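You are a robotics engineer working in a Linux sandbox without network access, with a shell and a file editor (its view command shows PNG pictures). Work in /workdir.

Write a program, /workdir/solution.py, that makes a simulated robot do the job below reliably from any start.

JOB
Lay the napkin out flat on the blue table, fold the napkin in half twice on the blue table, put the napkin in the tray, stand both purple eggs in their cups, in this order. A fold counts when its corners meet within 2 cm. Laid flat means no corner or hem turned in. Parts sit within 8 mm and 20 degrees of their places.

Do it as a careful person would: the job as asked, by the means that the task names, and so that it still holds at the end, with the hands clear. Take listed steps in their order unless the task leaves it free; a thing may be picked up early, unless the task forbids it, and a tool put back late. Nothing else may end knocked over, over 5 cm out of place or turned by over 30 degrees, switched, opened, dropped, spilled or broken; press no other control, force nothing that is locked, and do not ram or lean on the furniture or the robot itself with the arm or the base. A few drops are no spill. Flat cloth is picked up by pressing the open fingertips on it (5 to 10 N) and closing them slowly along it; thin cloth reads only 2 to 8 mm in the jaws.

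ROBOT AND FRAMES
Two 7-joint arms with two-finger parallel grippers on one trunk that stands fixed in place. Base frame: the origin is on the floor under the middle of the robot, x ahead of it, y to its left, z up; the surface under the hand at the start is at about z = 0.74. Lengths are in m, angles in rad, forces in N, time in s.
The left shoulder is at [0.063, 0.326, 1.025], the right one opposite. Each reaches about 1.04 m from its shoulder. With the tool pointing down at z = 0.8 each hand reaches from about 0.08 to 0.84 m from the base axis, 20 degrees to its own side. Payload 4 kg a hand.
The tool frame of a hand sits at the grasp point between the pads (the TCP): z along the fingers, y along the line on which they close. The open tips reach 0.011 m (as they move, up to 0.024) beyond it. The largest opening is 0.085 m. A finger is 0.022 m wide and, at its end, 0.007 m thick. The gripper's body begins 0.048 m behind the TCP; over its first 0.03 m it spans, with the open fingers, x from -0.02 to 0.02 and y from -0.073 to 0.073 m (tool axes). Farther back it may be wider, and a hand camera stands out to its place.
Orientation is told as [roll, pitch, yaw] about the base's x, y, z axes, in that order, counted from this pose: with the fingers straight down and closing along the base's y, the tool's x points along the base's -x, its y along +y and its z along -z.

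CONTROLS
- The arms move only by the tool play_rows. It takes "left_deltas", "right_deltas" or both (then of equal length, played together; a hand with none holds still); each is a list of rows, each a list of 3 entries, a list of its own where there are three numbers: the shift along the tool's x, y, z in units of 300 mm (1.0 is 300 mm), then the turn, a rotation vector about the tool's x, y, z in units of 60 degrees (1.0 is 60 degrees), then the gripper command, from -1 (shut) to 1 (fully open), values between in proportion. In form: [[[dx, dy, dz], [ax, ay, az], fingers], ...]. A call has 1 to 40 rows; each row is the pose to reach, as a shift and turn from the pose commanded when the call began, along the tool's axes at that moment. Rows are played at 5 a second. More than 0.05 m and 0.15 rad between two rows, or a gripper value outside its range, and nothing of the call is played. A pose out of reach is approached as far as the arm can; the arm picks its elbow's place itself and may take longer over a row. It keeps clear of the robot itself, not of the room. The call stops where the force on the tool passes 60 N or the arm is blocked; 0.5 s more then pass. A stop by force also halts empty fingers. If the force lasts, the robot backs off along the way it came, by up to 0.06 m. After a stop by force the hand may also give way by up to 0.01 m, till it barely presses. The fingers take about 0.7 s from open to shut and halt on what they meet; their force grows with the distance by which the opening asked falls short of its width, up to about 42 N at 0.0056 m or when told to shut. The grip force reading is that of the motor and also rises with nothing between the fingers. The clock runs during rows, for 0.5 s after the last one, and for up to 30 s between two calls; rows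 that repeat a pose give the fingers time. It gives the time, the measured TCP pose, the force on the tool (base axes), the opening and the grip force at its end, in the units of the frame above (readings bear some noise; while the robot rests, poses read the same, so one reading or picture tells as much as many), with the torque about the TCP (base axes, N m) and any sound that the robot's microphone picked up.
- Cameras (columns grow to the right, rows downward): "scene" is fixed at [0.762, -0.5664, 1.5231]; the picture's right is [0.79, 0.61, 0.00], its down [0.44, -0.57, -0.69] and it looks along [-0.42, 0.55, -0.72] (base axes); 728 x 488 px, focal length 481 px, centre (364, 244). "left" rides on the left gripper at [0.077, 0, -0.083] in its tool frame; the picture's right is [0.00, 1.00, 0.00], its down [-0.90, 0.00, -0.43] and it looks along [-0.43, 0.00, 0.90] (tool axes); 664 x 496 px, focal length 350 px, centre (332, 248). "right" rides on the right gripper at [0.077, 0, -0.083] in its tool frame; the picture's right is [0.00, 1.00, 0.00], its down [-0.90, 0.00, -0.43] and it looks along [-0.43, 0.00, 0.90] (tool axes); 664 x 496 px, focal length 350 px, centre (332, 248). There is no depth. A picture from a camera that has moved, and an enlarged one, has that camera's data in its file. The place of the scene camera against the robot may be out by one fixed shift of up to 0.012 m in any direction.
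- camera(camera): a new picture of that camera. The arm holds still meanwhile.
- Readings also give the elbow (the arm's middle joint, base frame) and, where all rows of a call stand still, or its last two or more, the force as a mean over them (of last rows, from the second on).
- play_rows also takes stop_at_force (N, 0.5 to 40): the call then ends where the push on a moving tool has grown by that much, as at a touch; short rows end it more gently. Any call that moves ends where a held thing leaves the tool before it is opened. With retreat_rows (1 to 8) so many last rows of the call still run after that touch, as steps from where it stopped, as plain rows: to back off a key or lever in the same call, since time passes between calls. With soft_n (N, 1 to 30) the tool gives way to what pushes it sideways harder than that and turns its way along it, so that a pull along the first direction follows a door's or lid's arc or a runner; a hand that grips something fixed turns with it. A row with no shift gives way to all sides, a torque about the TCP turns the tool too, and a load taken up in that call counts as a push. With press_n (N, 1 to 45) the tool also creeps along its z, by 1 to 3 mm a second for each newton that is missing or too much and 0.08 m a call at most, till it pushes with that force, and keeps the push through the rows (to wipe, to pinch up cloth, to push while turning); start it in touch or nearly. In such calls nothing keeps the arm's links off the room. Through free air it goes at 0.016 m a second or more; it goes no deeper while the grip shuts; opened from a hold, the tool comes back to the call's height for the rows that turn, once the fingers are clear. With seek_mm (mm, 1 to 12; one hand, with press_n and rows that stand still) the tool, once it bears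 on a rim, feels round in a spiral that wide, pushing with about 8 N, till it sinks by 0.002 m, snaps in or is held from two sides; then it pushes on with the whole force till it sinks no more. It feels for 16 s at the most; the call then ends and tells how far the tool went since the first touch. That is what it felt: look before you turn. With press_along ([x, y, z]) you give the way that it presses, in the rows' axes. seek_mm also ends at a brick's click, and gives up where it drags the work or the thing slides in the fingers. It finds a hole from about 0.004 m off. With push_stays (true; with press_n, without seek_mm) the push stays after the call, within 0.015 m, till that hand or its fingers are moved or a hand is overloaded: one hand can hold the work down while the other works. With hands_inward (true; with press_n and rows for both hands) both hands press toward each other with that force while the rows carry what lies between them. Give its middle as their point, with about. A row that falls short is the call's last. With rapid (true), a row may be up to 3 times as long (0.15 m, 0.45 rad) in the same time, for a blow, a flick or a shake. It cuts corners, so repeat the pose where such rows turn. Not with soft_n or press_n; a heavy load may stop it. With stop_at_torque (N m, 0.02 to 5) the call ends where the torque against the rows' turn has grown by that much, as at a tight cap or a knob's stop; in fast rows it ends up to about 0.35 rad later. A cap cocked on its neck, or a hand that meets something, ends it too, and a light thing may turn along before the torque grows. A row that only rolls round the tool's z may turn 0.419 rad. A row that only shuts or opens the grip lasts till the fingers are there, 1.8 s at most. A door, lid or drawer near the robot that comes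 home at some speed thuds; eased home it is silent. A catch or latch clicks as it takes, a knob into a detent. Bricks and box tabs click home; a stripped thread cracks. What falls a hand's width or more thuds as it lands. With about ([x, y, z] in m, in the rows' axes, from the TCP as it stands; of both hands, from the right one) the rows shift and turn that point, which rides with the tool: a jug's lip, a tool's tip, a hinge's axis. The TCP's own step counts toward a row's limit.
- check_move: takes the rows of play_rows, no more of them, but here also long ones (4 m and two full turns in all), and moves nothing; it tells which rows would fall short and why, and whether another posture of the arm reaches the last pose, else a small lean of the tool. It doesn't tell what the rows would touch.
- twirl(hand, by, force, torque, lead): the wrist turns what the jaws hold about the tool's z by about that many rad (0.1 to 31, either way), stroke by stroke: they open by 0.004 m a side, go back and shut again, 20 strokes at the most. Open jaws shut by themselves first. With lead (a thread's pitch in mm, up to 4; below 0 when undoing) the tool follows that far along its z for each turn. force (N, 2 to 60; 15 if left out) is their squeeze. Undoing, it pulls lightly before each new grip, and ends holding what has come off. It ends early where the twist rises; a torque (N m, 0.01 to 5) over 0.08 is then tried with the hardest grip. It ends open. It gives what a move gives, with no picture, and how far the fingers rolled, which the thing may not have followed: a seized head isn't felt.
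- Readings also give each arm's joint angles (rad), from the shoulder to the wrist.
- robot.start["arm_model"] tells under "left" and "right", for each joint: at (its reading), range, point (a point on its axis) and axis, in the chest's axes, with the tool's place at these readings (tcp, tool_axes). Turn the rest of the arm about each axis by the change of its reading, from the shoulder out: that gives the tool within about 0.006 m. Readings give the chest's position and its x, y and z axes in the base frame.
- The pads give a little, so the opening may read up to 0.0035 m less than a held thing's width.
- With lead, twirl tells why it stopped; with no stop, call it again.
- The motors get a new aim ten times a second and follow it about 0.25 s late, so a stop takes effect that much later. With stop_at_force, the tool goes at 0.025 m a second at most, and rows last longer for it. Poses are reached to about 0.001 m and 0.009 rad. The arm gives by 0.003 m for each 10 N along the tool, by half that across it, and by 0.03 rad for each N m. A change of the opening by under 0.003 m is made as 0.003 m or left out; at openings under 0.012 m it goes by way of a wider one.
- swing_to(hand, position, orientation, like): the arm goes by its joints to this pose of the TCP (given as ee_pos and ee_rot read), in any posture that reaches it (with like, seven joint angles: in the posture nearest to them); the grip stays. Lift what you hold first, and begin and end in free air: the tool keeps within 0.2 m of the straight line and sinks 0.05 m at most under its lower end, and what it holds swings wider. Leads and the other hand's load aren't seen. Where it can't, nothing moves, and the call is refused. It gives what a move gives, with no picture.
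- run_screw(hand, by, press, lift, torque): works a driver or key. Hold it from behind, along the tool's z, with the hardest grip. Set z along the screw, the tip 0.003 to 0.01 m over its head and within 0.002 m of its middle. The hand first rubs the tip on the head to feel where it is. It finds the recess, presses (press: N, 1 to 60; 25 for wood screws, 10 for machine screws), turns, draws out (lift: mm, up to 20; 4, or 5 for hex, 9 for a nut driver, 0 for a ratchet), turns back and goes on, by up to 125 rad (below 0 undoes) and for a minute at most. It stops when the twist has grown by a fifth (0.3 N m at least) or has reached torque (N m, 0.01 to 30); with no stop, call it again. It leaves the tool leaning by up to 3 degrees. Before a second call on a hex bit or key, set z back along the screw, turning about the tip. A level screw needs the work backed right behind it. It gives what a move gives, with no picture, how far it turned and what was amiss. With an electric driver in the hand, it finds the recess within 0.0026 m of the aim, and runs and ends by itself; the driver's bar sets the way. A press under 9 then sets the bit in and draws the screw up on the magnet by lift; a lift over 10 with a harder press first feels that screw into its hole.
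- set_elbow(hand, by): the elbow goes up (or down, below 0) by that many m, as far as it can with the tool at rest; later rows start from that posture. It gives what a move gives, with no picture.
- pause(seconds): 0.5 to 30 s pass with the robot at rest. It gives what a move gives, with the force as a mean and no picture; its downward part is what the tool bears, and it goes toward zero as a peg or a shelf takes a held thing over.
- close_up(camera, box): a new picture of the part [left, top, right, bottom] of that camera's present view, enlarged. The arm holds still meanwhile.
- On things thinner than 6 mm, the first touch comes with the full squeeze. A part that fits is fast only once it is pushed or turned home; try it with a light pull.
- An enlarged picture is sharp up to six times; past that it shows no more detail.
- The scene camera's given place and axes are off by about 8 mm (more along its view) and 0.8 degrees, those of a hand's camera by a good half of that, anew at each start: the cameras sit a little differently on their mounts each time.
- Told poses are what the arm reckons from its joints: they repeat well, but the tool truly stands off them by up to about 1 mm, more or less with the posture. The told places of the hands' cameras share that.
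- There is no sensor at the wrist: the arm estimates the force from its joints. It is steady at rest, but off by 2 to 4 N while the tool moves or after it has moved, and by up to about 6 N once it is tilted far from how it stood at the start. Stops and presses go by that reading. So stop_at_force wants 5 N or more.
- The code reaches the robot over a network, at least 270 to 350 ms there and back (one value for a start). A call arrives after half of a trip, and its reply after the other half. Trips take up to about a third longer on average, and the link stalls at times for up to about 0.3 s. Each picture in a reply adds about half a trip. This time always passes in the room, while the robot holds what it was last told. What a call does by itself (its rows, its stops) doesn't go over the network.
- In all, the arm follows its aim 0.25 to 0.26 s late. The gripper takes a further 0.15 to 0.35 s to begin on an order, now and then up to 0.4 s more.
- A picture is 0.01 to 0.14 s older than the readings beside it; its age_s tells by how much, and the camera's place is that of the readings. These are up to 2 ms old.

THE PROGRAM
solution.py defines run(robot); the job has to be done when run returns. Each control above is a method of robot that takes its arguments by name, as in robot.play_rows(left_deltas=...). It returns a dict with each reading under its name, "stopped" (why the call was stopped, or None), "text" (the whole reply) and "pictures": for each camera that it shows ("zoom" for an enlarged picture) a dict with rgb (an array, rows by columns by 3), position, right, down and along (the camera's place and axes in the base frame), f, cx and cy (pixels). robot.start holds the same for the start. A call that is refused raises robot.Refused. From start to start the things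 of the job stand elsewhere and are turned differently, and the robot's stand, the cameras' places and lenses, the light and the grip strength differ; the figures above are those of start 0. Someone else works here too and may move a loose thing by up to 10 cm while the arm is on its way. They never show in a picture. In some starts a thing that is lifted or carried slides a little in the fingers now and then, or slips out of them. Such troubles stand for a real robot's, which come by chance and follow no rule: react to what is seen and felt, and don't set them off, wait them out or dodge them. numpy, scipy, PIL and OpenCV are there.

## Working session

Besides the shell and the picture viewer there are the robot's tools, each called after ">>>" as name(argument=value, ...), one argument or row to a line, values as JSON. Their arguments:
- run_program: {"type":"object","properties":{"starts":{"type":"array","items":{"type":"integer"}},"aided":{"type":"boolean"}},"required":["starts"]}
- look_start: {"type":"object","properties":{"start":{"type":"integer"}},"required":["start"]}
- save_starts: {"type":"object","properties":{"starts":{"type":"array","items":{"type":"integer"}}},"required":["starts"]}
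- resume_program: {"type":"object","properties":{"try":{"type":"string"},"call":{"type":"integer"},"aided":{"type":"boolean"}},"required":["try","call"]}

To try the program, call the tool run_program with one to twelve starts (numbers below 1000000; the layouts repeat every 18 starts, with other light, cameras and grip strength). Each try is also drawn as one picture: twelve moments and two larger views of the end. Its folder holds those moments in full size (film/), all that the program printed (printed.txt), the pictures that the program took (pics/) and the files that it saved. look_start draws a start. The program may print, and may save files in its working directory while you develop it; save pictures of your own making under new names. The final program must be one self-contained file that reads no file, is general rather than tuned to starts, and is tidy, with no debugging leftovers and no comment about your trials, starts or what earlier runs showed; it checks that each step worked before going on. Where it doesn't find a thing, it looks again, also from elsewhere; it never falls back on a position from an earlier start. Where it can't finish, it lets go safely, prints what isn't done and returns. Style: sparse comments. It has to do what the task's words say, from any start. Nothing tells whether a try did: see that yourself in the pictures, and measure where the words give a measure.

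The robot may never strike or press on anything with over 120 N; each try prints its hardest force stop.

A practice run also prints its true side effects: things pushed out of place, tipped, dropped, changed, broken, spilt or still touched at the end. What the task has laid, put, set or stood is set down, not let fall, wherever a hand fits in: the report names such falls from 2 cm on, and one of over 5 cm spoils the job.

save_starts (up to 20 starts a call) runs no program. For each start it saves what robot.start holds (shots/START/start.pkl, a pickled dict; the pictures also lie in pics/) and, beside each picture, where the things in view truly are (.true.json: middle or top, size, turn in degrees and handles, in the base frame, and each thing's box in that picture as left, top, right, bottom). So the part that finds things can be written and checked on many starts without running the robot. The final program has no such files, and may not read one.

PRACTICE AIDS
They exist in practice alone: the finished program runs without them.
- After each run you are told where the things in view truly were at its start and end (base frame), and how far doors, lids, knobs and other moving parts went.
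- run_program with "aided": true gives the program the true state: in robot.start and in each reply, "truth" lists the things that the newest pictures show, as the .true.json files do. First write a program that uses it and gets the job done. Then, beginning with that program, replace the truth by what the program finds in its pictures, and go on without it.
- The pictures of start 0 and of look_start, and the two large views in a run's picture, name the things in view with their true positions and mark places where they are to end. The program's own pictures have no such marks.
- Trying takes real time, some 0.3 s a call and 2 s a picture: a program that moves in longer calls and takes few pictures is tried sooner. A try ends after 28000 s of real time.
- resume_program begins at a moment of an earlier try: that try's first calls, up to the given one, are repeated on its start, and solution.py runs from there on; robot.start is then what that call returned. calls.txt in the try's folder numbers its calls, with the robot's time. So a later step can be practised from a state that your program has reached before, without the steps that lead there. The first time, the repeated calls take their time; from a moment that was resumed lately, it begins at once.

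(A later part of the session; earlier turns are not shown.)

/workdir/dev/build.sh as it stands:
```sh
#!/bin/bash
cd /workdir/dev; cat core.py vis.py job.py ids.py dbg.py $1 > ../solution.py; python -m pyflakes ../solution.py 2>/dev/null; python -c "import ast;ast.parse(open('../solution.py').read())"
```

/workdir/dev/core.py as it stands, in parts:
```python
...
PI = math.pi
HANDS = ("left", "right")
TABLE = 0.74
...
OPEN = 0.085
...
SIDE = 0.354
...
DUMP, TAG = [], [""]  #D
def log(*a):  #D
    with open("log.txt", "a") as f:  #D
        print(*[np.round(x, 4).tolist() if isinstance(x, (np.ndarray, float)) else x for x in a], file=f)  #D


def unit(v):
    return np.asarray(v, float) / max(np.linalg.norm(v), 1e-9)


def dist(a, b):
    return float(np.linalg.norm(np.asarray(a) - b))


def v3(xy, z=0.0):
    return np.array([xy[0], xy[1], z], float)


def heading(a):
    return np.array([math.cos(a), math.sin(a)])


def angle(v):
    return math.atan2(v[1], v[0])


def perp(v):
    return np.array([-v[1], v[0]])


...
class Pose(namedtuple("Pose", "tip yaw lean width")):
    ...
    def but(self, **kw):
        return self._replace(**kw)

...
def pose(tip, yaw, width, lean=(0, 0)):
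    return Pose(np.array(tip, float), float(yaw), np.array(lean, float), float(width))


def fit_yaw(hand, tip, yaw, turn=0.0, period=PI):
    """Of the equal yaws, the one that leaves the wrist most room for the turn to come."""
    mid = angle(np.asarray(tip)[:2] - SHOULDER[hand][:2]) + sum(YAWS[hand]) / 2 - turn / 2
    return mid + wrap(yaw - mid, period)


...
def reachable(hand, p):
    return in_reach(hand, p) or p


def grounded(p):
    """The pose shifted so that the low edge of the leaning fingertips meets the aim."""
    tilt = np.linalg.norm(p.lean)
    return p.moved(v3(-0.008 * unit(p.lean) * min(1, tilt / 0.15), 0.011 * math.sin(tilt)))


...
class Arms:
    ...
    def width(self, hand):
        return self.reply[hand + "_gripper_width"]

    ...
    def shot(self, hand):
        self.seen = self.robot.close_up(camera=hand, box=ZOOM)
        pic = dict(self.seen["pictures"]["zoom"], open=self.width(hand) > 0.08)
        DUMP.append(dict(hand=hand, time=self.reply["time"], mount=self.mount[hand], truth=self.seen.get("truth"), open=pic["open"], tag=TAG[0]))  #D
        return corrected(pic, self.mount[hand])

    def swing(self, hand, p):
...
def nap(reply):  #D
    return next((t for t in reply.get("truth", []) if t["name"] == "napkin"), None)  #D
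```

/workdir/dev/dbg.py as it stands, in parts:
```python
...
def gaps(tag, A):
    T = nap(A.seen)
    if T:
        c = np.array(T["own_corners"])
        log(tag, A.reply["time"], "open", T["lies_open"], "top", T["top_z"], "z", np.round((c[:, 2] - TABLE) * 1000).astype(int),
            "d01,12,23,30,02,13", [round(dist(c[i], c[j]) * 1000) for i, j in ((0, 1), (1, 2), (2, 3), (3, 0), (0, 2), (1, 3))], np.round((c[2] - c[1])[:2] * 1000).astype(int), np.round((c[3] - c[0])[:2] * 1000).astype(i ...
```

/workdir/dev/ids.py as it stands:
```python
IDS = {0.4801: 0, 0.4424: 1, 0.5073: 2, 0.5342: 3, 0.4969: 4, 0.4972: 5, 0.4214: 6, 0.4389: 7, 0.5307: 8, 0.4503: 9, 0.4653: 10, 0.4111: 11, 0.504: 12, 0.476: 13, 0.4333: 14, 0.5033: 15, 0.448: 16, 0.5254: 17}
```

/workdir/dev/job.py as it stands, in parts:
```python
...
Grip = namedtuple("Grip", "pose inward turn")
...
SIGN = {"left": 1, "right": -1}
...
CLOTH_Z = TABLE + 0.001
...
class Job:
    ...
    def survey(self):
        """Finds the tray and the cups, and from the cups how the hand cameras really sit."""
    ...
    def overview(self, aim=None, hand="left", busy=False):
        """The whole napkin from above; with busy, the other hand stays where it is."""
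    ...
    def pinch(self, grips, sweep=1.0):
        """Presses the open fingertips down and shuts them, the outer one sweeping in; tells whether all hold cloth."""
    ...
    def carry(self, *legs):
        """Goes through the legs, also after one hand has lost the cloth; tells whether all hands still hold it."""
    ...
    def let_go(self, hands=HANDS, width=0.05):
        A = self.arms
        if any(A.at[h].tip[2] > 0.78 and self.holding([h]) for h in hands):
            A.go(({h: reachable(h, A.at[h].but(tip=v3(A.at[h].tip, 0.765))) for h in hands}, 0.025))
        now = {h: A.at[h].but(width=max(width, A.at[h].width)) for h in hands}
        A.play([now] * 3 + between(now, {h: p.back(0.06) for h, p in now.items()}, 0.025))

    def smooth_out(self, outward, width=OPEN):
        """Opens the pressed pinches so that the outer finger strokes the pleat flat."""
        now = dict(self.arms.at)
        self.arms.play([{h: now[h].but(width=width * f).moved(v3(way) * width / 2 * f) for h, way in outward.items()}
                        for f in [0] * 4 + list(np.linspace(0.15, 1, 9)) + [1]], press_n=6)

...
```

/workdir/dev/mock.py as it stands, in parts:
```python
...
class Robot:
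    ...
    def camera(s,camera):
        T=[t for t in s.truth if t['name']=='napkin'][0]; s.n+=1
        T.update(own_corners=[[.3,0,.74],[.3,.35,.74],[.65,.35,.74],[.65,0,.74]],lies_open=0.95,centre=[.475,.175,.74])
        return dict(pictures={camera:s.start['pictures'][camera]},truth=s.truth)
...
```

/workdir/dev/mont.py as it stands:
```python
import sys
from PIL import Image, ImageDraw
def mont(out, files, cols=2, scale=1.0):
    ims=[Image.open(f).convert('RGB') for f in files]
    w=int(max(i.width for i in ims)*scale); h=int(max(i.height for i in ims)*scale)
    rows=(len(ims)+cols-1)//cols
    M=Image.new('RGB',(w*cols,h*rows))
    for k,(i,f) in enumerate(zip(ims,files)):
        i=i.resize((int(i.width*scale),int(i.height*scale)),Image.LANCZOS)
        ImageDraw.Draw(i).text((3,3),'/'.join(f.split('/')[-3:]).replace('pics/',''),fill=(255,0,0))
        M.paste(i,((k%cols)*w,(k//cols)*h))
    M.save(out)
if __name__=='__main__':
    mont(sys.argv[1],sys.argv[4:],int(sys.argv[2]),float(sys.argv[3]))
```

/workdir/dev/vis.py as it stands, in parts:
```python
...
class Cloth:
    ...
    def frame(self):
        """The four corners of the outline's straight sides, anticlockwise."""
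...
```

View /workdir/w/m.png

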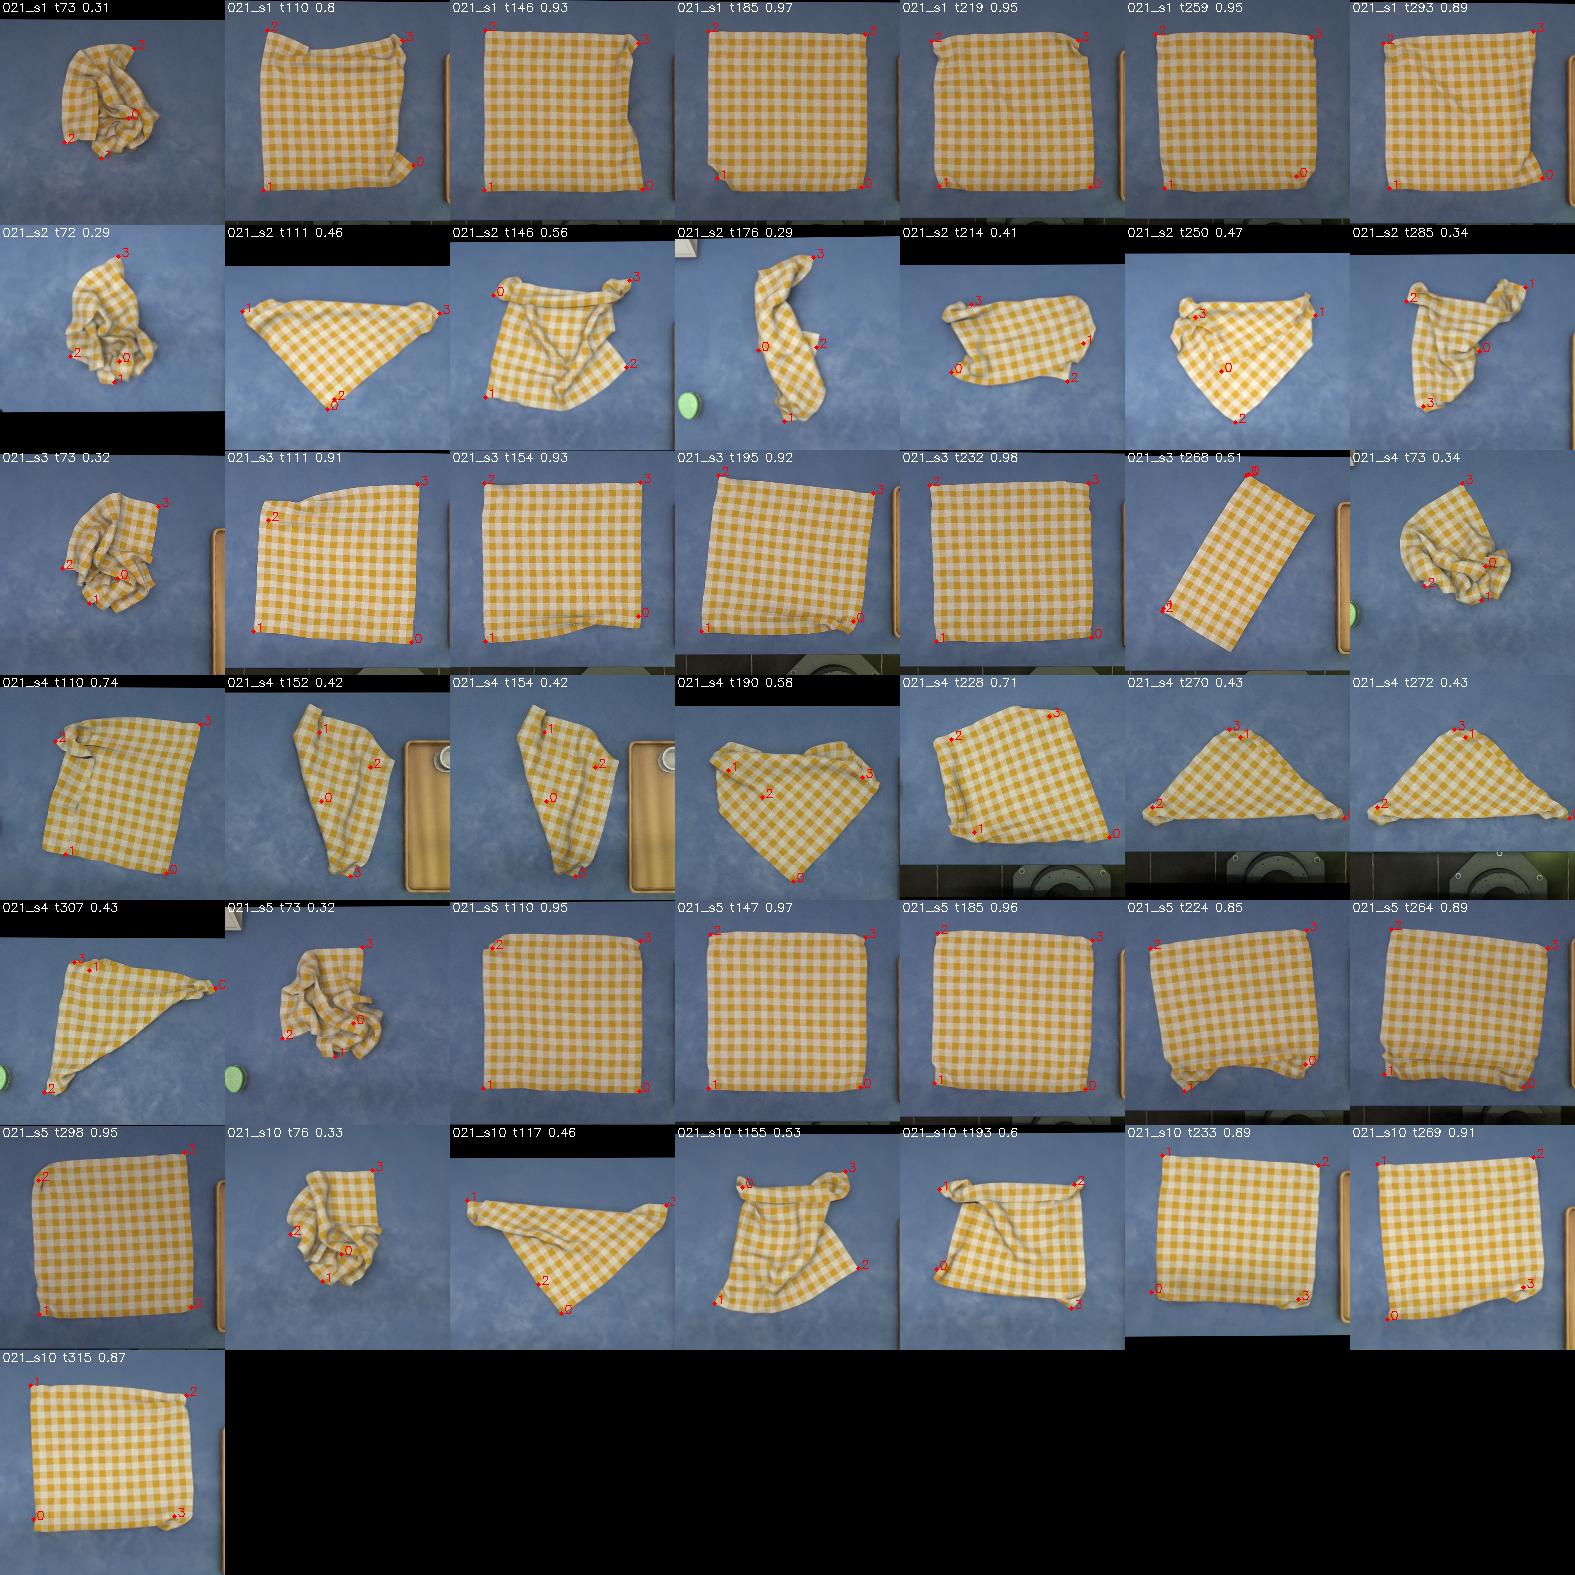

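```bash
cd /workdir/dev; python - <<'EOF'
import glob,re,ast
M={}
for f in sorted(glob.glob('../runs/0*/log.txt')):
    sid=int(re.search(r'start(\d+)',f).group(1))
    for ln in open(f):
        if ln.startswith('calib'):
            l=re.findall(r'\[[-0-9., e]+\]',ln)
            M[sid]=[ast.literal_eval(x) for x in l[:4]]
s=open('ids.py').read().split('\n')[0]
open('ids.py','w').write(s+'\nMOUNTS = '+repr(M)+'\n'+'''TRAYS = [(.452,-.18),(.452,-.23),(.402,-.23),(.552,-.13),(.502,-.23),(.452,-.13),(.502,-.23),(.502,-.23),(.502,-.28),(.402,-.08),(.402,-.13),(.502,-.18),(.402,-.18),(.502,-.18),(.402,-.23),(.552,-.08),(.402,-.28),(.552,-.23)]


def quick(J, sid, swing=True):
    A = J.arms
    if sid not in MOUNTS:
        return J.survey()
    m = MOUNTS[sid]
    A.mount, J.cups = {"left": np.array(m[0]), "right": np.array(m[1])}, np.array(m[2:])
    J.tray, J.tray_way, J.edge = np.array(TRAYS[sid]), np.array([1.0, 0]), TRAYS[sid][0] - 0.195
    J.site = np.array([max(J.edge + 0.04, 0.31) + SIDE / 2, J.tray[1] + 0.37])
    if swing:
        A.swing("right", pose([0.45, -0.28, 1.02], PI, OPEN))
        A.swing("left", pose([0.45, 0.26, 1.02], PI, OPEN))
''')
print(sorted(M))
EOF
for s in 3 6 7; do tail -2 ../runs/021_start$s/calls.txt; done
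cat > e13.py <<'EOF'


def main(robot):
    J = Job(robot); A = J.arms
    t = A.reply["time"]
    quick(J, 6 if t < 200 else 3 if t < 269.5 else 7, False)
    cloth = J.overview()
    gaps("start", A)
    f = cloth.frame()
    i = min(range(4), key=lambda i: (f[i][1] + f[i - 1][1] - f[i][0] - f[i - 1][0]) + 10 * (dist(f[i], f[i - 1]) > 0.25))
    ends = {"left": f[i], "right": f[i - 1]}
    n = unit(ends["left"] - ends["right"]); u = -perp(n)
    log(f, n, u)
    lean = {"left": 0.1, "right": 0.3}
    bite = (-0.005, 0.038)
    def G(h, p, n, z, w):
        return grounded(reachable(h, pose(v3(p, z), fit_yaw(h, p, angle(n) + PI, 0, 2 * PI), w, SIGN[h] * n * lean[h])))
    P = {h: ends[h] - SIGN[h] * n * 0.017 for h in HANDS}
    grips = {h: Grip(G(h, P[h] - u * np.mean(bite), n, CLOTH_Z, bite[1] - bite[0]), -u, 0) for h in HANDS}
    J.pinch(grips)
    span = dist(P["left"], P["right"]) - 0.002
    def truth(tag, cam="left"):
        TAG[0] = tag
        A.shot(cam); T = nap(A.seen); c = np.array(T["own_corners"])
        log(tag, np.round((c - v3(end, TABLE)) * 1000).astype(int).tolist(), "spread", round(1000 * max(dist(p, q) for p in c for q in c)), [A.width(h) for h in HANDS])
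        return c
    end = np.array([J.site[0] + 0.06, J.site[1] - 0.04])
    U, N = heading(0), heading(PI / 2)
    def at(x, z, o=None, N=N):
        o = end if o is None else o
        return {h: G(h, o - perp(N) * x + SIGN[h] * N * span / 2, N, TABLE + z, 0) for h in HANDS}
    mid = (P["left"] + P["right"]) / 2
    L = SIDE - bite[1]
    J.carry((at(-0.06, 0.06, mid, n), 0.02), (at(-0.17, 0.25, mid, n), 0.03), (at(0.06, L + 0.04), 0.03), (at(0.06, L + 0.02), 1, 6))
    truth("hang"); A.robot.camera(camera="scene")
    J.carry((at(-0.03, L - 0.02), 0.02), (at(-0.185, L - 0.175), 0.02))
    truth("half"); A.robot.camera(camera="scene")
    J.carry((at(-0.11, 0.07), 0.02))
    c = truth("near"); A.shot("right")
    b = c[np.argsort(c[:, 2] + np.linalg.norm(c[:, :2] - end - N * 0.088, axis=1))[:2], :2].mean(0)
    o = b - N * (span / 2 + 0.018)
    J.carry((at(-0.055, 0.025, o), 0.015), (at(-bite[1], 0.006, o), 0.012))
    truth("down")
    J.smooth_out({h: U for h in HANDS})
    truth("smooth")
    J.let_go()
    truth("free")
    J.overview()
    gaps("FOLD2", A)
EOF
./build.sh e13.py
```

```text
[0, 1, 2, 3, 4, 5, 6, 7, 8, 9, 10, 11, 13, 15, 16]
93 268.5 s play_rows
94 268.9 s close_up
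53 151.9 s play_rows
54 152.4 s close_up
96 269.3 s play_rows
97 269.6 s close_up
```

>>> resume_program(
  try="021_start6",
  call=53,
  aided=true,
)

```text
start 6: the program ran to its end; ended at 192 s after 21 calls; force stops 0; side effects: none; picture: runs/022_start6/film.png
truly, at the start (base frame, m): napkin middle [0.6, 0.177, 0.758], its own corners [[0.583, 0.143, 0.74], [0.505, 0.174, 0.763], [0.535, 0.305, 0.741], [0.743, 0.147, 0.741]], 31% lying open; blue table top [0.647, 0.248, 0.74], turned 90.0 degrees; breakfast tray top [0.502, -0.23, 0.745], turned -90.0 degrees; purple egg middle [0.56, -0.408, 0.775], turned 86.0 degrees; purple egg middle [0.426, -0.396, 0.761], turned 177.0 degrees; tray middle [0.502, -0.23, 0.75], turned -90.0 degrees; double egg cup middle [0.625, -0.23, 0.76], turned 90.0 degrees; drying stand middle [0.594, -0.41, 0.747], turned 176.0 degrees; green iced cake middle [0.467, 0.45, 0.752], turned -175.0 degrees
truly, at the end (base frame, m): napkin middle [0.546, 0.046, 0.748], its own corners [[0.48, 0.085, 0.742], [0.669, 0.036, 0.741], [0.631, 0.196, 0.742], [0.529, 0.122, 0.751]], 38% lying open; blue table top [0.647, 0.248, 0.74], turned 90.0 degrees; breakfast tray top [0.502, -0.23, 0.745], turned -90.0 degrees; purple egg middle [0.56, -0.408, 0.775], turned 86.0 degrees; purple egg middle [0.426, -0.396, 0.761], turned 177.0 degrees; tray middle [0.502, -0.23, 0.75], turned -90.0 degrees; double egg cup middle [0.625, -0.23, 0.76], turned 90.0 degrees; drying stand middle [0.594, -0.41, 0.747], turned 176.0 degrees
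truly, parts that move: pink cake box right front ear turns from 90 (shut) to 0 (open) degrees: -0 at the start, -0 to -0 on the way, -0 at the end; pink cake box right side turns from 90 (shut) to 0 (open) degrees: 0 at the start, 0 to 0 on the way, 0 at the end; pink cake box right back ear turns from 90 (shut) to 0 (open) degrees: 0 at the start, 0 to 0 on the way, 0 at the end; pink cake box right lid wing turns from 90 (shut) to 0 (open) degrees: 0 at the start, 0 to 0 on the way, 0 at the end; pink cake box back wall turns from 90 (shut) to 0 (open) degrees: -0 at the start, -0 to -0 on the way, -0 at the end; pink cake box front wall turns from 90 (shut) to 0 (open) degrees: -0 at the start, -0 to -0 on the way, -0 at the end; pink cake box lid turns from 90 (shut) to 0 (open) degrees: -0 at the start, -0 to -0 on the way, -0 at the end; pink cake box wall top turns from 90 (shut) to 0 (open) degrees: -0 at the start, -0 to -0 on the way, -0 at the end
```

```bash
cd /workdir/runs/022_start6; cut -c1-170 log.txt; python ../../dev/mont.py /workdir/w/m.png 3 0.72 $(ls pics/*.png | tail -10 | head -9)
```

```text
overview 153.1 0.51 top 0.751 [9, 353, 9, 353] area 0.514  c2k0:0.98(0,2) c3k2:0.94(-89,-148) c1k1:0.94(-98,-142) c0k2:0.25(2,1)
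start 153.1 open 0.51 top 0.751 z [1, 1, 1, 3] d01,12,23,30,02,13 [353, 9, 353, 9, 362, 344] [-5, 8] [-8, 4]
[[0.3435, 0.1327], [0.6395, -0.063], [0.7395, 0.085], [0.4362, 0.2853]] [0.5597, 0.8287] [0.8287, -0.5597]
  pinch 161.4 [('left', [0.02, 0.1], 4.12, 0.002), ('right', [-0.18, -0.25], 4.12, 0.0032)]
hang [[100, -59, 220], [70, -62, 1], [45, 81, 2], [62, 78, 336]] spread 363 [0.002, 0.0032]
half [[-127, -18, 26], [60, -64, 1], [39, 82, 2], [-186, 78, 142]] spread 317 [0.002, 0.0032]
near [[-120, 13, 1], [56, -73, 1], [39, 82, 2], [-112, 78, 70]] spread 236 [0.002, 0.0032]
down [[-119, 2, 1], [55, -74, 1], [33, 84, 2], [-80, 37, 7]] spread 190 [0.002, 0.0032]
smooth [[-107, -14, 2], [84, -64, 1], [47, 96, 2], [-56, 23, 11]] spread 197 [0.0853, 0.0853]
free [[-104, -15, 2], [85, -64, 1], [47, 96, 2], [-55, 22, 11]] spread 195 [0.0853, 0.0853]
overview 191.6 0.38 top 0.778 [62, 195, 164, 126] area 0.389  c2k0:0.98(0,2)
FOLD2 191.6 open 0.38 top 0.778 z [2, 1, 2, 11] d01,12,23,30,02,13 [195, 164, 126, 62, 187, 165] [-38, 160] [49, 37]
```

View /workdir/w/m.png

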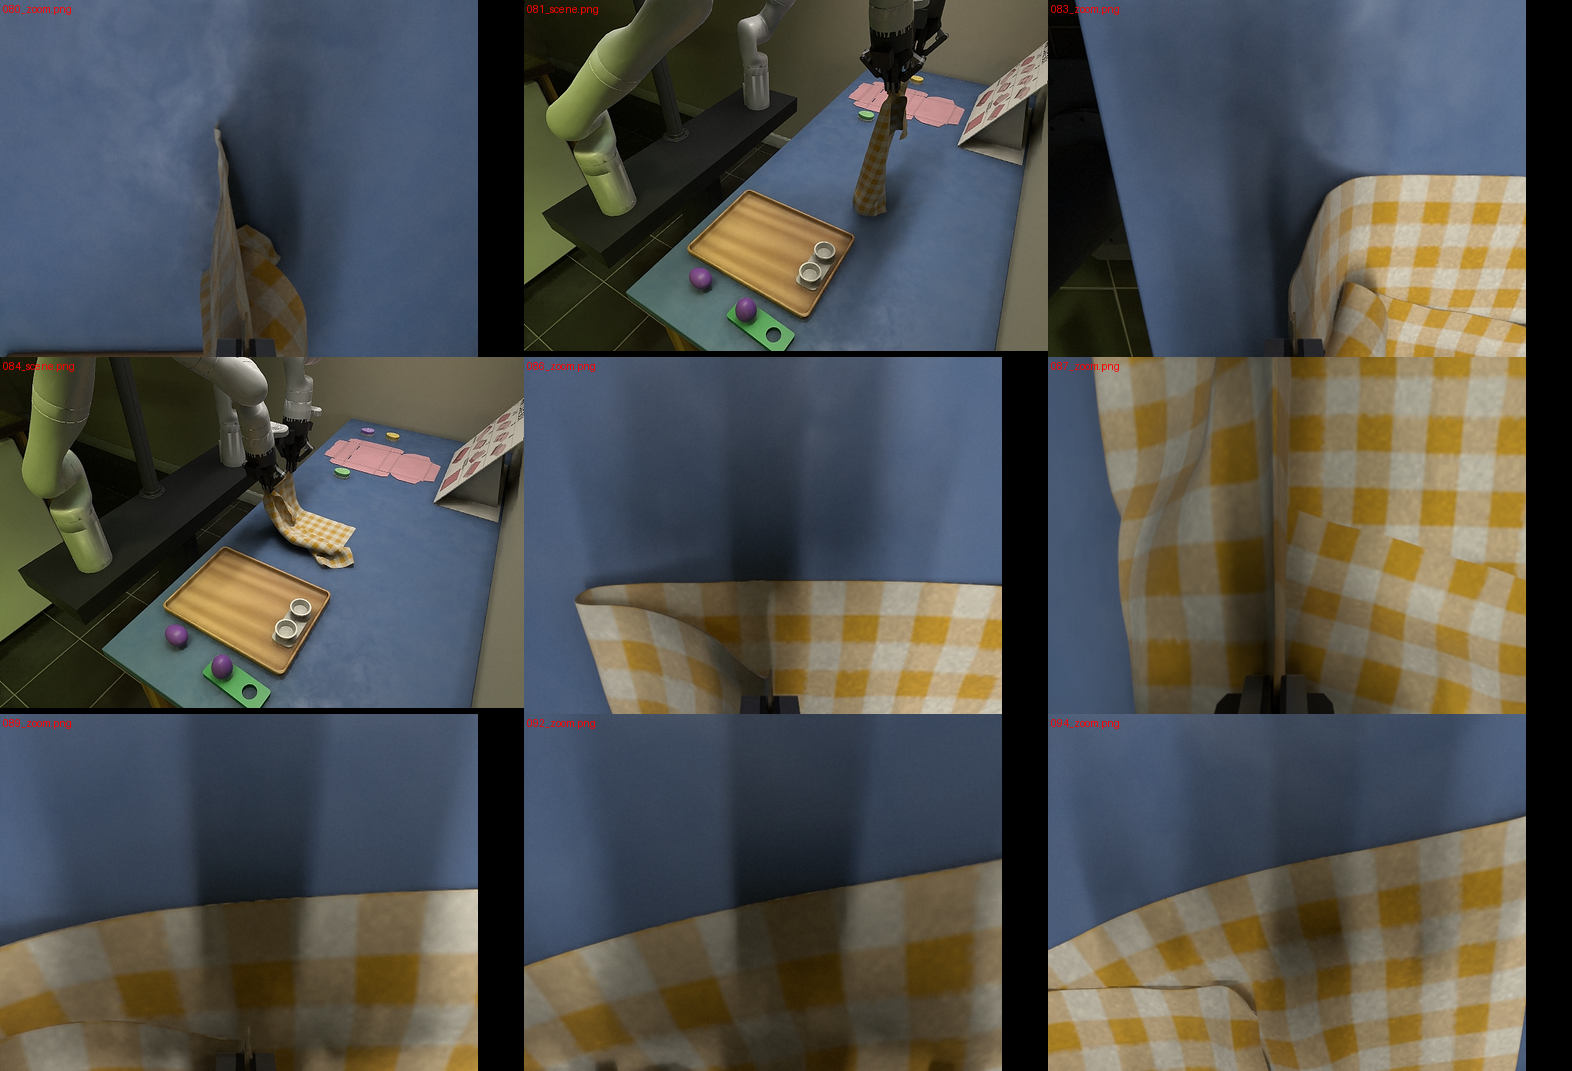

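```bash
cd /workdir/dev; python - <<'EOF'
s=open('e13.py').read()
s=s.replace('''def G(h, p, n, z, w):
        return grounded(reachable(h, pose(v3(p, z), fit_yaw(h, p, angle(n) + PI, 0, 2 * PI), w, SIGN[h] * n * lean[h])))''','''def G(h, p, n, z, w):
        q = grounded(reachable(h, pose(v3(p, z), fit_yaw(h, p, angle(n) + PI, 0, 2 * PI), w, SIGN[h] * n * lean[h])))
        return q.but(lean=q.lean - perp(n) * 0.05 * (w > 0))''')
s=s.replace('lean = {"left": 0.1, "right": 0.3}','lean = {"left": 0.05, "right": 0.33}')
s=s.replace('(at(0.06, L + 0.04), 0.03), (at(0.06, L + 0.02), 1, 6))','(at(0.07, L + 0.07), 0.03), (at(0.07, L + 0.05), 1, 6))')
s=s.replace('J.carry((at(-0.03, L - 0.02), 0.02), (at(-0.185, L - 0.175), 0.02))','J.carry((at(0.06, L + 0.025), 0.02), (at(-0.03, L - 0.01), 0.02), (at(-0.185, L - 0.165), 0.02))')
s=s.replace('; A.robot.camera(camera="scene")','').replace('; A.shot("right")','')
open('e13.py','w').write(s)
EOF
./build.sh e13.py
```

```text
(no output)
```

>>> resume_program(
  try="021_start6",
  call=53,
  aided=true,
)

```text
start 6: the program ran to its end; ended at 192 s after 18 calls; force stops 0; side effects: none; picture: runs/023_start6/film.png
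truly, at the start (base frame, m): napkin middle [0.6, 0.177, 0.758], its own corners [[0.583, 0.143, 0.74], [0.505, 0.174, 0.763], [0.535, 0.305, 0.741], [0.743, 0.147, 0.741]], 31% lying open; blue table top [0.647, 0.248, 0.74], turned 90.0 degrees; breakfast tray top [0.502, -0.23, 0.745], turned -90.0 degrees; purple egg middle [0.56, -0.408, 0.775], turned 86.0 degrees; purple egg middle [0.426, -0.396, 0.761], turned 177.0 degrees; tray middle [0.502, -0.23, 0.75], turned -90.0 degrees; double egg cup middle [0.625, -0.23, 0.76], turned 90.0 degrees; drying stand middle [0.594, -0.41, 0.747], turned 176.0 degrees; green iced cake middle [0.467, 0.45, 0.752], turned -175.0 degrees
truly, at the end (base frame, m): napkin middle [0.543, 0.087, 0.744], its own corners [[0.579, 0.179, 0.742], [0.627, 0.177, 0.743], [0.61, 0.188, 0.745], [0.597, 0.183, 0.757]], 27% lying open; blue table top [0.647, 0.248, 0.74], turned 90.0 degrees; breakfast tray top [0.502, -0.23, 0.745], turned -90.0 degrees; purple egg middle [0.56, -0.408, 0.775], turned 86.0 degrees; purple egg middle [0.426, -0.396, 0.761], turned 177.0 degrees; tray middle [0.502, -0.23, 0.75], turned -90.0 degrees; double egg cup middle [0.625, -0.23, 0.76], turned 90.0 degrees; drying stand middle [0.594, -0.41, 0.747], turned 176.0 degrees
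truly, parts that move: pink cake box right front ear turns from 90 (shut) to 0 (open) degrees: -0 at the start, -0 to -0 on the way, -0 at the end; pink cake box right side turns from 90 (shut) to 0 (open) degrees: 0 at the start, 0 to 0 on the way, 0 at the end; pink cake box right back ear turns from 90 (shut) to 0 (open) degrees: 0 at the start, 0 to 0 on the way, 0 at the end; pink cake box right lid wing turns from 90 (shut) to 0 (open) degrees: 0 at the start, 0 to 0 on the way, 0 at the end
```

>>> resume_program(
  try="021_start3",
  call=93,
  aided=true,
)

```text
start 3: the program ran to its end; ended at 310 s after 18 calls; force stops 0; side effects: none; picture: runs/024_start3/film.png
truly, at the start (base frame, m): napkin middle [0.646, 0.212, 0.756], its own corners [[0.609, 0.199, 0.741], [0.552, 0.261, 0.751], [0.631, 0.321, 0.741], [0.769, 0.108, 0.742]], 32% lying open; blue table top [0.697, 0.348, 0.74], turned 90.0 degrees; breakfast tray top [0.552, -0.13, 0.745], turned -90.0 degrees; purple egg middle [0.442, -0.31, 0.761], turned -150.0 degrees; purple egg middle [0.77, -0.296, 0.761], turned 133.0 degrees; tray middle [0.552, -0.13, 0.75], turned -90.0 degrees; green iced cake middle [0.517, 0.55, 0.752], turned -175.0 degrees; drying stand middle [0.587, -0.315, 0.747], turned -180.0 degrees; double egg cup middle [0.675, -0.13, 0.76], turned 90.0 degrees; pink cake box right side middle [0.55, 0.642, 0.741], turned to 0.0 degrees (shut 90.0, open 0.0); pink cake box right front ear middle [0.46, 0.642, 0.741], turned to -0.0 degrees (shut 90.0, open 0.0); pink cake box right back ear middle [0.638, 0.642, 0.741], turned to 0.0 degrees (shut 90.0, open 0.0); pink cake box right lid wing middle [0.724, 0.652, 0.741], turned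 to 0.0 degrees (shut 90.0, open 0.0)
truly, at the end (base frame, m): napkin middle [0.578, 0.182, 0.744], its own corners [[0.634, 0.242, 0.753], [0.678, 0.265, 0.745], [0.659, 0.279, 0.741], [0.642, 0.26, 0.746]], 27% lying open; blue table top [0.697, 0.348, 0.74], turned 90.0 degrees; breakfast tray top [0.552, -0.13, 0.745], turned -90.0 degrees; purple egg middle [0.442, -0.31, 0.761], turned -150.0 degrees; purple egg middle [0.77, -0.296, 0.761], turned 133.0 degrees; tray middle [0.552, -0.13, 0.75], turned -90.0 degrees; drying stand middle [0.587, -0.315, 0.747], turned -180.0 degrees; double egg cup middle [0.675, -0.13, 0.76], turned 90.0 degrees
truly, parts that move: pink cake box right side turns from 90 (shut) to 0 (open) degrees: 0 at the start, 0 to 0 on the way, 0 at the end; pink cake box right front ear turns from 90 (shut) to 0 (open) degrees: -0 at the start, -0 to -0 on the way, -0 at the end; pink cake box right back ear turns from 90 (shut) to 0 (open) degrees: 0 at the start, 0 to 0 on the way, 0 at the end; pink cake box right lid wing turns from 90 (shut) to 0 (open) degrees: 0 at the start, 0 to 0 on the way, 0 at the end; pink cake box lid turns from 90 (shut) to 0 (open) degrees: -0 at the start, -0 to -0 on the way, -0 at the end; pink cake box back wall turns from 90 (shut) to 0 (open) degrees: -0 at the start, -0 to -0 on the way, -0 at the end; pink cake box lid flap turns from 90 (shut) to 0 (open) degrees: 0 at the start, 0 to 0 on the way, 0 at the end; pink cake box inner wall turns from 90 (shut) to 0 (open) degrees: 0 at the start, 0 to 0 on the way, 0 at the end
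```

```bash
cd /workdir/runs; grep -hv "^overview" 023_start6/log.txt 024_start3/log.txt | cut -c1-150; python ../dev/mont.py /workdir/w/m.png 4 0.55 $(ls 023_start6/pics/*.png | tail -4) $(ls 024_start3/pics/*.png | tail -4)
```

```text
start 153.1 open 0.51 top 0.751 z [1, 1, 1, 3] d01,12,23,30,02,13 [353, 9, 353, 9, 362, 344] [-5, 8] [-8, 4]
[[0.3435, 0.1327], [0.6396, -0.0631], [0.7395, 0.085], [0.4362, 0.2853]] [0.5595, 0.8288] [0.8288, -0.5595]
  pinch 161.8 [('left', [0.06, 0.02], 4.11, 0.0024), ('right', [-0.16, -0.3], 4.12, 0.006)]
hang [[77, 81, 361], [64, 71, 35], [54, 79, 36], [73, 79, 389]] spread 354 [0.0024, 0.0032]
half [[-186, 83, 146], [40, 67, 3], [23, 87, 3], [-186, 80, 175]] spread 284 [0.0024, 0.0032]
near [[-111, 84, 65], [40, 67, 3], [23, 87, 3], [-112, 80, 93]] spread 177 [0.0024, 0.0032]
down [[-8, 72, 2], [44, 67, 3], [28, 85, 3], [-9, 69, 31]] spread 60 [0.0024, 0.0032]
smooth [[-7, 71, 3], [42, 76, 3], [26, 88, 6], [18, 68, 29]] spread 49 [0.0853, 0.0853]
free [[-5, 79, 2], [43, 77, 3], [26, 88, 5], [13, 83, 17]] spread 48 [0.0853, 0.0853]
FOLD2 191.5 open 0.27 top 0.76 z [2, 3, 5, 17] d01,12,23,30,02,13 [48, 20, 18, 24, 32, 34] [-17, 11] [18, 4]
start 269.6 open 0.51 top 0.752 z [1, 1, 4, 9] d01,12,23,30,02,13 [352, 7, 354, 10, 359, 347] [-6, 3] [-4, 4]
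[[0.3862, 0.2268], [0.6923, 0.0399], [0.7872, 0.1914], [0.4814, 0.3794]] [0.5308, 0.8475] [0.8475, -0.5308]
  pinch 278.8 [('left', [-0.01, 0.03], 4.15, 0.0024), ('right', [-0.14, -0.3], 4.15, 0.0056)]
hang [[79, 76, 360], [66, 77, 37], [64, 81, 35], [78, 81, 367]] spread 332 [0.0024, 0.0032]
half [[-186, 76, 146], [37, 56, 2], [23, 74, 1], [-186, 82, 153]] spread 271 [0.0024, 0.0032]
near [[-111, 76, 64], [37, 56, 2], [23, 74, 1], [-111, 82, 71]] spread 165 [0.0024, 0.0032]
down [[-9, 52, 2], [43, 63, 8], [24, 78, 1], [-9, 58, 8]] spread 53 [0.0024, 0.0032]
smooth [[0, 42, 13], [44, 65, 5], [25, 79, 1], [8, 60, 6]] spread 50 [0.0851, 0.0847]
free [[0, 42, 13], [44, 65, 5], [25, 79, 1], [8, 60, 6]] spread 50 [0.0851, 0.0847]
FOLD2 308.9 open 0.27 top 0.765 z [13, 5, 1, 6] d01,12,23,30,02,13 [50, 24, 26, 21, 46, 36] [-19, 14] [8, 18]
```

View /workdir/w/m.png

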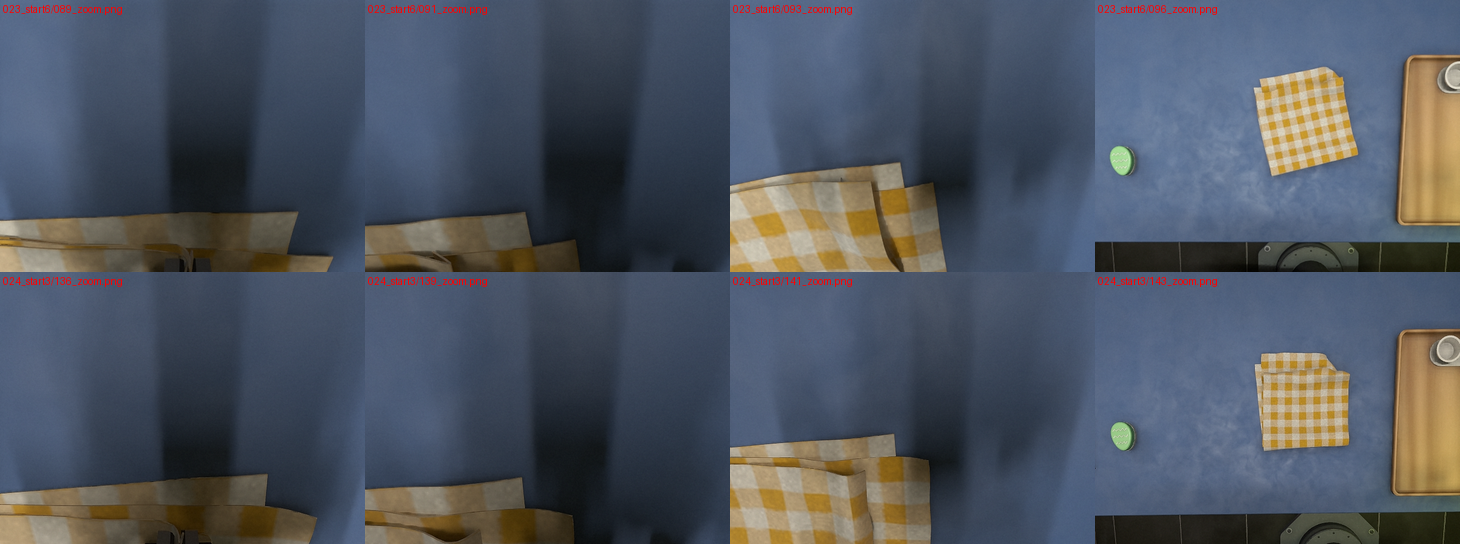

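```bash
cd /workdir/runs; for r in 007_* 010_*; do grep -A3 "^fold1" $r/log.txt | grep -E "pinch|^fold2" | cut -c1-140; done; grep -h -A2 "^fold2" 010_*/log.txt | grep pinch | cut -c1-140; cat 009_start0/log.txt 008_start0/log.txt| cut -c1-160
```

```text
pinch [(np.float64(0.7451), [0.19, 0.29], 1.0, 0.0109), (np.float64(0.7456), [-0.19, -0.3], 4.14, 0.0061)]
fold2 128.7 0.25 top 0.767 d01,12,23,30,02,13 [14, 7, 28, 33, 10, 20]
pinch [(np.float64(0.7457), [0.18, 0.3], 1.03, 0.0109), (np.float64(0.7448), [-0.18, -0.31], 4.18, 0.0027)]
fold2 137.9 0.29 top 0.767 d01,12,23,30,02,13 [61, 78, 20, 70, 71, 90]
pinch [(np.float64(0.746), [0.19, 0.3], 1.0, 0.0109), (np.float64(0.7439), [-0.19, -0.3], 4.14, 0.002)]
fold2 161.7 0.28 top 0.77 d01,12,23,30,02,13 [15, 83, 43, 88, 83, 92]
pinch [(np.float64(0.857), [-0.32, -0.12], 3.53, 0.0), (np.float64(0.8289), [-0.33, -0.21], 6.55, 0.0)]
pinch [(np.float64(0.7452), [0.19, 0.29], 0.99, 0.0024), (np.float64(0.7439), [-0.19, -0.3], 4.12, 0.0041)]
fold2 131.7 0.28 top 0.77 d01,12,23,30,02,13 [12, 72, 42, 25, 61, 36]
  pinch [(0.7427, [0.05, 0.09], 4.15, 0.0093), (0.7454, [-0.18, -0.28], 4.14, 0.0029)]
fold2 208.1 0.27 top 0.764 [50, 62, 42, 38, 29, 22] [0.464, 0.103, 0.744]
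  pinch [(0.7427, [0.06, 0.09], 4.13, 0.0041), (0.7446, [-0.18, -0.27], 4.14, 0.0027)]
fold2 144.1 0.27 top 0.758 [20, 15, 23, 15, 32, 18] [0.42, 0.157, 0.743]
  pinch [(0.7426, [0.05, 0.09], 4.16, 0.0031), (0.7441, [-0.17, -0.27], 4.16, 0.0031)]
fold2 176.5 0.26 top 0.772 [3, 35, 22, 17, 37, 15] [0.413, 0.053, 0.744]
  pinch [(0.7436, [0.06, 0.08], 4.17, 0.0083), (0.7441, [-0.17, -0.27], 4.18, 0.0033)]
fold2 175.2 0.27 top 0.771 [50, 16, 28, 43, 66, 17] [0.408, 0.009, 0.744]
  pinch [(0.7425, [0.05, 0.09], 4.09, 0.0024), (0.7441, [-0.18, -0.26], 4.1, 0.0052)]
fold2 192.7 0.24 top 0.773 [31, 47, 50, 48, 74, 46] [0.422, 0.024, 0.752]
  pinch [(0.7427, [0.06, 0.08], 4.13, 0.0025), (0.7433, [-0.18, -0.27], 4.12, 0.0029)]
fold2 193.0 0.26 top 0.776 [7, 17, 15, 39, 23, 32] [0.462, 0.163, 0.745]
  pinch [(0.742, [0.05, 0.09], 4.13, 0.002), (0.7442, [-0.18, -0.27], 4.14, 0.0032)]
fold2 181.2 0.26 top 0.777 [50, 64, 1, 51, 50, 65] [0.531, 0.038, 0.748]
  pinch [(0.7432, [0.05, 0.1], 4.16, 0.0023), (0.7441, [-0.17, -0.28], 4.17, 0.0023)]
fold2 200.5 0.25 top 0.772 [73, 79, 62, 52, 24, 24] [0.506, 0.062, 0.747]
  pinch [(0.7439, [0.01, 0.1], 4.71, 0.0032), (0.7453, [0.01, -0.32], 4.71, 0.0038)]
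  pinch [(0.744, [-0.0, 0.1], 4.71, 0.0105), (0.7456, [0.0, -0.32], 4.71, 0.0032)]
  pinch [(0.7435, [-0.0, 0.1], 4.71, 0.0095), (0.7448, [-0.0, -0.32], 4.72, 0.0105)]
  pinch [(0.7442, [-0.0, 0.1], 4.71, 0.0043), (0.745, [0.01, -0.32], 4.71, 0.0043)]
  pinch [(0.7427, [0.0, 0.1], 4.71, 0.0027), (0.7432, [-0.0, -0.32], 4.71, 0.0)]
  pinch [(0.7437, [-0.0, 0.1], 4.71, 0.0036), (0.7451, [0.0, -0.32], 4.71, 0.004)]
  pinch [(0.7427, [0.0, 0.1], 4.72, 0.0036), (0.7443, [-0.0, -0.31], 4.71, 0.0036)]
  pinch [(0.743, [0.0, 0.1], 4.72, 0.0016), (0.7446, [0.0, -0.32], 4.71, 0.0037)]
{'left': Pose(tip=array([0.35666194, 0.169159  , 1.11673057]), yaw=3.1405257867847833, lean=array([-0.34700338, -0.00250841]), width=0.0848), 'right': Pose(tip=
start 95.5 0.51 0.753 [[673, 113, 741], [375, 297, 745], [373, 308, 749], [665, 117, 742]] [0.48, 0.142, 0.742]
drag [-0.006 -0.01 ] f=5 z=0.7413 105.5 0.51 0.752 [[670, 114, 741], [377, 295, 745], [375, 306, 749], [662, 118, 742]] [0.478, 0.139, 0.742]
drag [0.006 0.01 ] f=10 z=0.7412 112.2 0.51 0.753 [[675, 114, 741], [377, 299, 744], [375, 310, 747], [667, 118, 742]] [0.482, 0.144, 0.742]
lifted w=0.05 f=7 lean=0.0 width 0.0029 0.0029 121.3 0.43 0.804 [[653, 152, 741], [415, 298, 744], [415, 308, 746], [644, 154, 742]] [0.488, 0.152, 0.753]
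released 129.5 0.44 0.77 [[650, 162, 741], [397, 302, 741], [401, 311, 745], [656, 131, 741]] [0.486, 0.155, 0.744]
lifted w=0.075 f=5 lean=0.0 width 0.0058 0.0058 139.6 0.35 0.823 [[622, 200, 741], [425, 291, 745], [448, 298, 746], [631, 171, 741]] [0.489, 0.163, 0.761]
released 149.1 0.4 0.773 [[629, 194, 741], [403, 294, 741], [413, 306, 744], [646, 140, 741]] [0.486, 0.162, 0.746]
lifted w=0.06 f=7 lean=0.3 width 0.0038 0.0038 168.0 0.29 0.828 [[581, 244, 741], [459, 281, 741], [467, 293, 741], [613, 193, 741]] [0.483, 0.172, 0.765]
released 177.8 0.36 0.781 [[614, 217, 741], [450, 285, 741], [413, 304, 741], [637, 153, 741]] [0.487, 0.167, 0.748]
{'left': Pose(tip=array([0.35719439, 0.17128136, 1.11650619]), yaw=3.1476641574080726, lean=array([-0.34401165,  0.00079208]), width=0.0848), 'right': Pose(tip=
start 128.7 0.25 0.767 [[393, 162, 741], [403, 172, 741], [396, 171, 743], [423, 176, 741]] [0.489, 0.093, 0.744]
lifted w=0.05 f=7 lean=0.0 width 0.0038 0.0035 144.4 0.24 0.816 [[400, 159, 741], [421, 161, 779], [416, 161, 785], [421, 174, 741]] [0.476, 0.099, 0.753]
released 152.5 0.26 0.759 [[392, 165, 741], [410, 174, 741], [385, 180, 741], [418, 178, 741]] [0.478, 0.099, 0.744]
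lifted w=0.05 f=7 lean=0.3 width 0.0035 0.0032 161.4 0.23 0.821 [[417, 158, 794], [421, 167, 816], [417, 174, 793], [395, 182, 741]] [0.456, 0.108, 0.758]
released 169.6 0.25 0.767 [[413, 160, 741], [402, 173, 753], [403, 178, 741], [413, 184, 741]] [0.469, 0.101, 0.745]
lifted w=0.075 f=7 lean=0.0 width 0.0045 0.0038 183.2 0.22 0.812 [[400, 167, 790], [398, 179, 804], [388, 177, 791], [378, 191, 741]] [0.435, 0.112, 0.757]
released 192.7 0.25 0.765 [[383, 178, 741], [397, 187, 746], [381, 189, 742], [406, 194, 741]] [0.453, 0.106, 0.745]
lifted w=0.05 f=12 lean=0.0 width 0.0032 0.0016 206.1 0.25 0.81 [[364, 183, 741], [385, 193, 741], [379, 185, 801], [393, 199, 741]] [0.442, 0.111, 0.746]
released 214.2 0.26 0.76 [[395, 178, 741], [418, 185, 741], [403, 188, 741], [424, 190, 741]] [0.466, 0.098, 0.744]
lifted w=0.075 f=12 lean=0.3 width 0.0048 0.0016 229.0 0.25 0.797 [[356, 179, 741], [381, 196, 741], [373, 186, 796], [388, 199, 741]] [0.437, 0.111, 0.745]
released 238.5 0.26 0.76 [[383, 174, 741], [411, 186, 741], [374, 185, 750], [416, 191, 741]] [0.461, 0.1, 0.744]
```

```bash
cd /workdir/dev; cat > e14.py <<'EOF'


def main(robot):
    J = Job(robot); A = J.arms
    t = A.reply["time"]
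    quick(J, 6 if t < 200 else 3 if t < 269 else 7, False)
    cloth = J.overview()
    gaps("start", A)
    f = cloth.frame()
    i = min(range(4), key=lambda i: (f[i][1] + f[i - 1][1] - f[i][0] - f[i - 1][0]) + 10 * (dist(f[i], f[i - 1]) > 0.25))
    mids = {"left": (f[i] + f[i - 3]) / 2, "right": (f[i - 1] + f[i - 2]) / 2}
    n = unit(mids["left"] - mids["right"]); u = -perp(n)
    lean = {"left": 0.05, "right": 0.33}
    def G(h, p, n, z, w):
        return grounded(reachable(h, pose(v3(p, z), fit_yaw(h, p, angle(n) + PI, 0, 2 * PI), w, SIGN[h] * n * lean[h])))
    P = {"left": mids["left"] - n * 0.022, "right": mids["right"] + n * 0.016}
    grips = {h: Grip(G(h, P[h], n, CLOTH_Z, 0.055), -u, 0) for h in HANDS}
    J.pinch(grips, 0)
    span = dist(P["left"], P["right"]) - 0.002
    def truth(tag, cam="left"):
        TAG[0] = tag
        A.shot(cam); T = nap(A.seen); c = np.array(T["own_corners"])
        log(tag, np.round((c - v3(A.at["left"].tip, TABLE)) * 1000).astype(int).tolist(), "spread", round(1000 * max(dist(p, q) for p in c for q in c)), [A.width(h) for h in HANDS])
        return c
    end = np.array([J.site[0] - 0.17, J.site[1] - 0.04])
    U, N = heading(0), heading(PI / 2)
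    def at(x, z, o=None, N=N):
        o = end if o is None else o
        return {h: G(h, o - perp(N) * x + SIGN[h] * N * span / 2, N, TABLE + z, 0) for h in HANDS}
    mid = (P["left"] + P["right"]) / 2
    J.carry((at(0, 0.2, mid, n), 0.025), (at(0.27, 0.2), 0.02), (at(0.27, 0.19), 1, 6))
    truth("hang")
    J.carry((at(0.11, 0.02), 0.018), (at(0.09, 0.01), 0.018))
    truth("laid")
    J.carry((at(0.05, 0.008), 0.01))
    truth("drag 40")
    J.carry((at(0, 0.008), 0.01))
    truth("drag 90")
    J.let_go(width=0.025)
    truth("free")
    J.overview()
    gaps("FOLD2", A)
EOF
./build.sh e14.py
```

```text
(no output)
```

>>> resume_program(
  try="021_start6",
  call=53,
  aided=true,
)

```text
start 6: the program ran to its end; ended at 191 s after 16 calls; force stops 0; side effects: none; picture: runs/025_start6/film.png
truly, at the start (base frame, m): napkin middle [0.6, 0.177, 0.758], its own corners [[0.583, 0.143, 0.74], [0.505, 0.174, 0.763], [0.535, 0.305, 0.741], [0.743, 0.147, 0.741]], 31% lying open; blue table top [0.647, 0.248, 0.74], turned 90.0 degrees; breakfast tray top [0.502, -0.23, 0.745], turned -90.0 degrees; purple egg middle [0.56, -0.408, 0.775], turned 86.0 degrees; purple egg middle [0.426, -0.396, 0.761], turned 177.0 degrees; tray middle [0.502, -0.23, 0.75], turned -90.0 degrees; double egg cup middle [0.625, -0.23, 0.76], turned 90.0 degrees; drying stand middle [0.594, -0.41, 0.747], turned 176.0 degrees; green iced cake middle [0.467, 0.45, 0.752], turned -175.0 degrees
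truly, at the end (base frame, m): napkin middle [0.423, 0.106, 0.744], its own corners [[0.52, 0.18, 0.742], [0.519, 0.185, 0.741], [0.489, 0.197, 0.743], [0.503, 0.188, 0.744]], 25% lying open; blue table top [0.647, 0.248, 0.74], turned 90.0 degrees; breakfast tray top [0.502, -0.23, 0.745], turned -90.0 degrees; purple egg middle [0.56, -0.408, 0.775], turned 86.0 degrees; purple egg middle [0.426, -0.396, 0.761], turned 177.0 degrees; tray middle [0.502, -0.23, 0.75], turned -90.0 degrees; double egg cup middle [0.625, -0.23, 0.76], turned 90.0 degrees; drying stand middle [0.594, -0.41, 0.747], turned 176.0 degrees
truly, parts that move: pink cake box right back ear turns from 90 (shut) to 0 (open) degrees: 0 at the start, 0 to 0 on the way, 0 at the end; pink cake box right side turns from 90 (shut) to 0 (open) degrees: 0 at the start, 0 to 0 on the way, 0 at the end; pink cake box right lid wing turns from 90 (shut) to 0 (open) degrees: 0 at the start, 0 to 0 on the way, 0 at the end; pink cake box right front ear turns from 90 (shut) to 0 (open) degrees: -0 at the start, -0 to -0 on the way, -0 at the end
```

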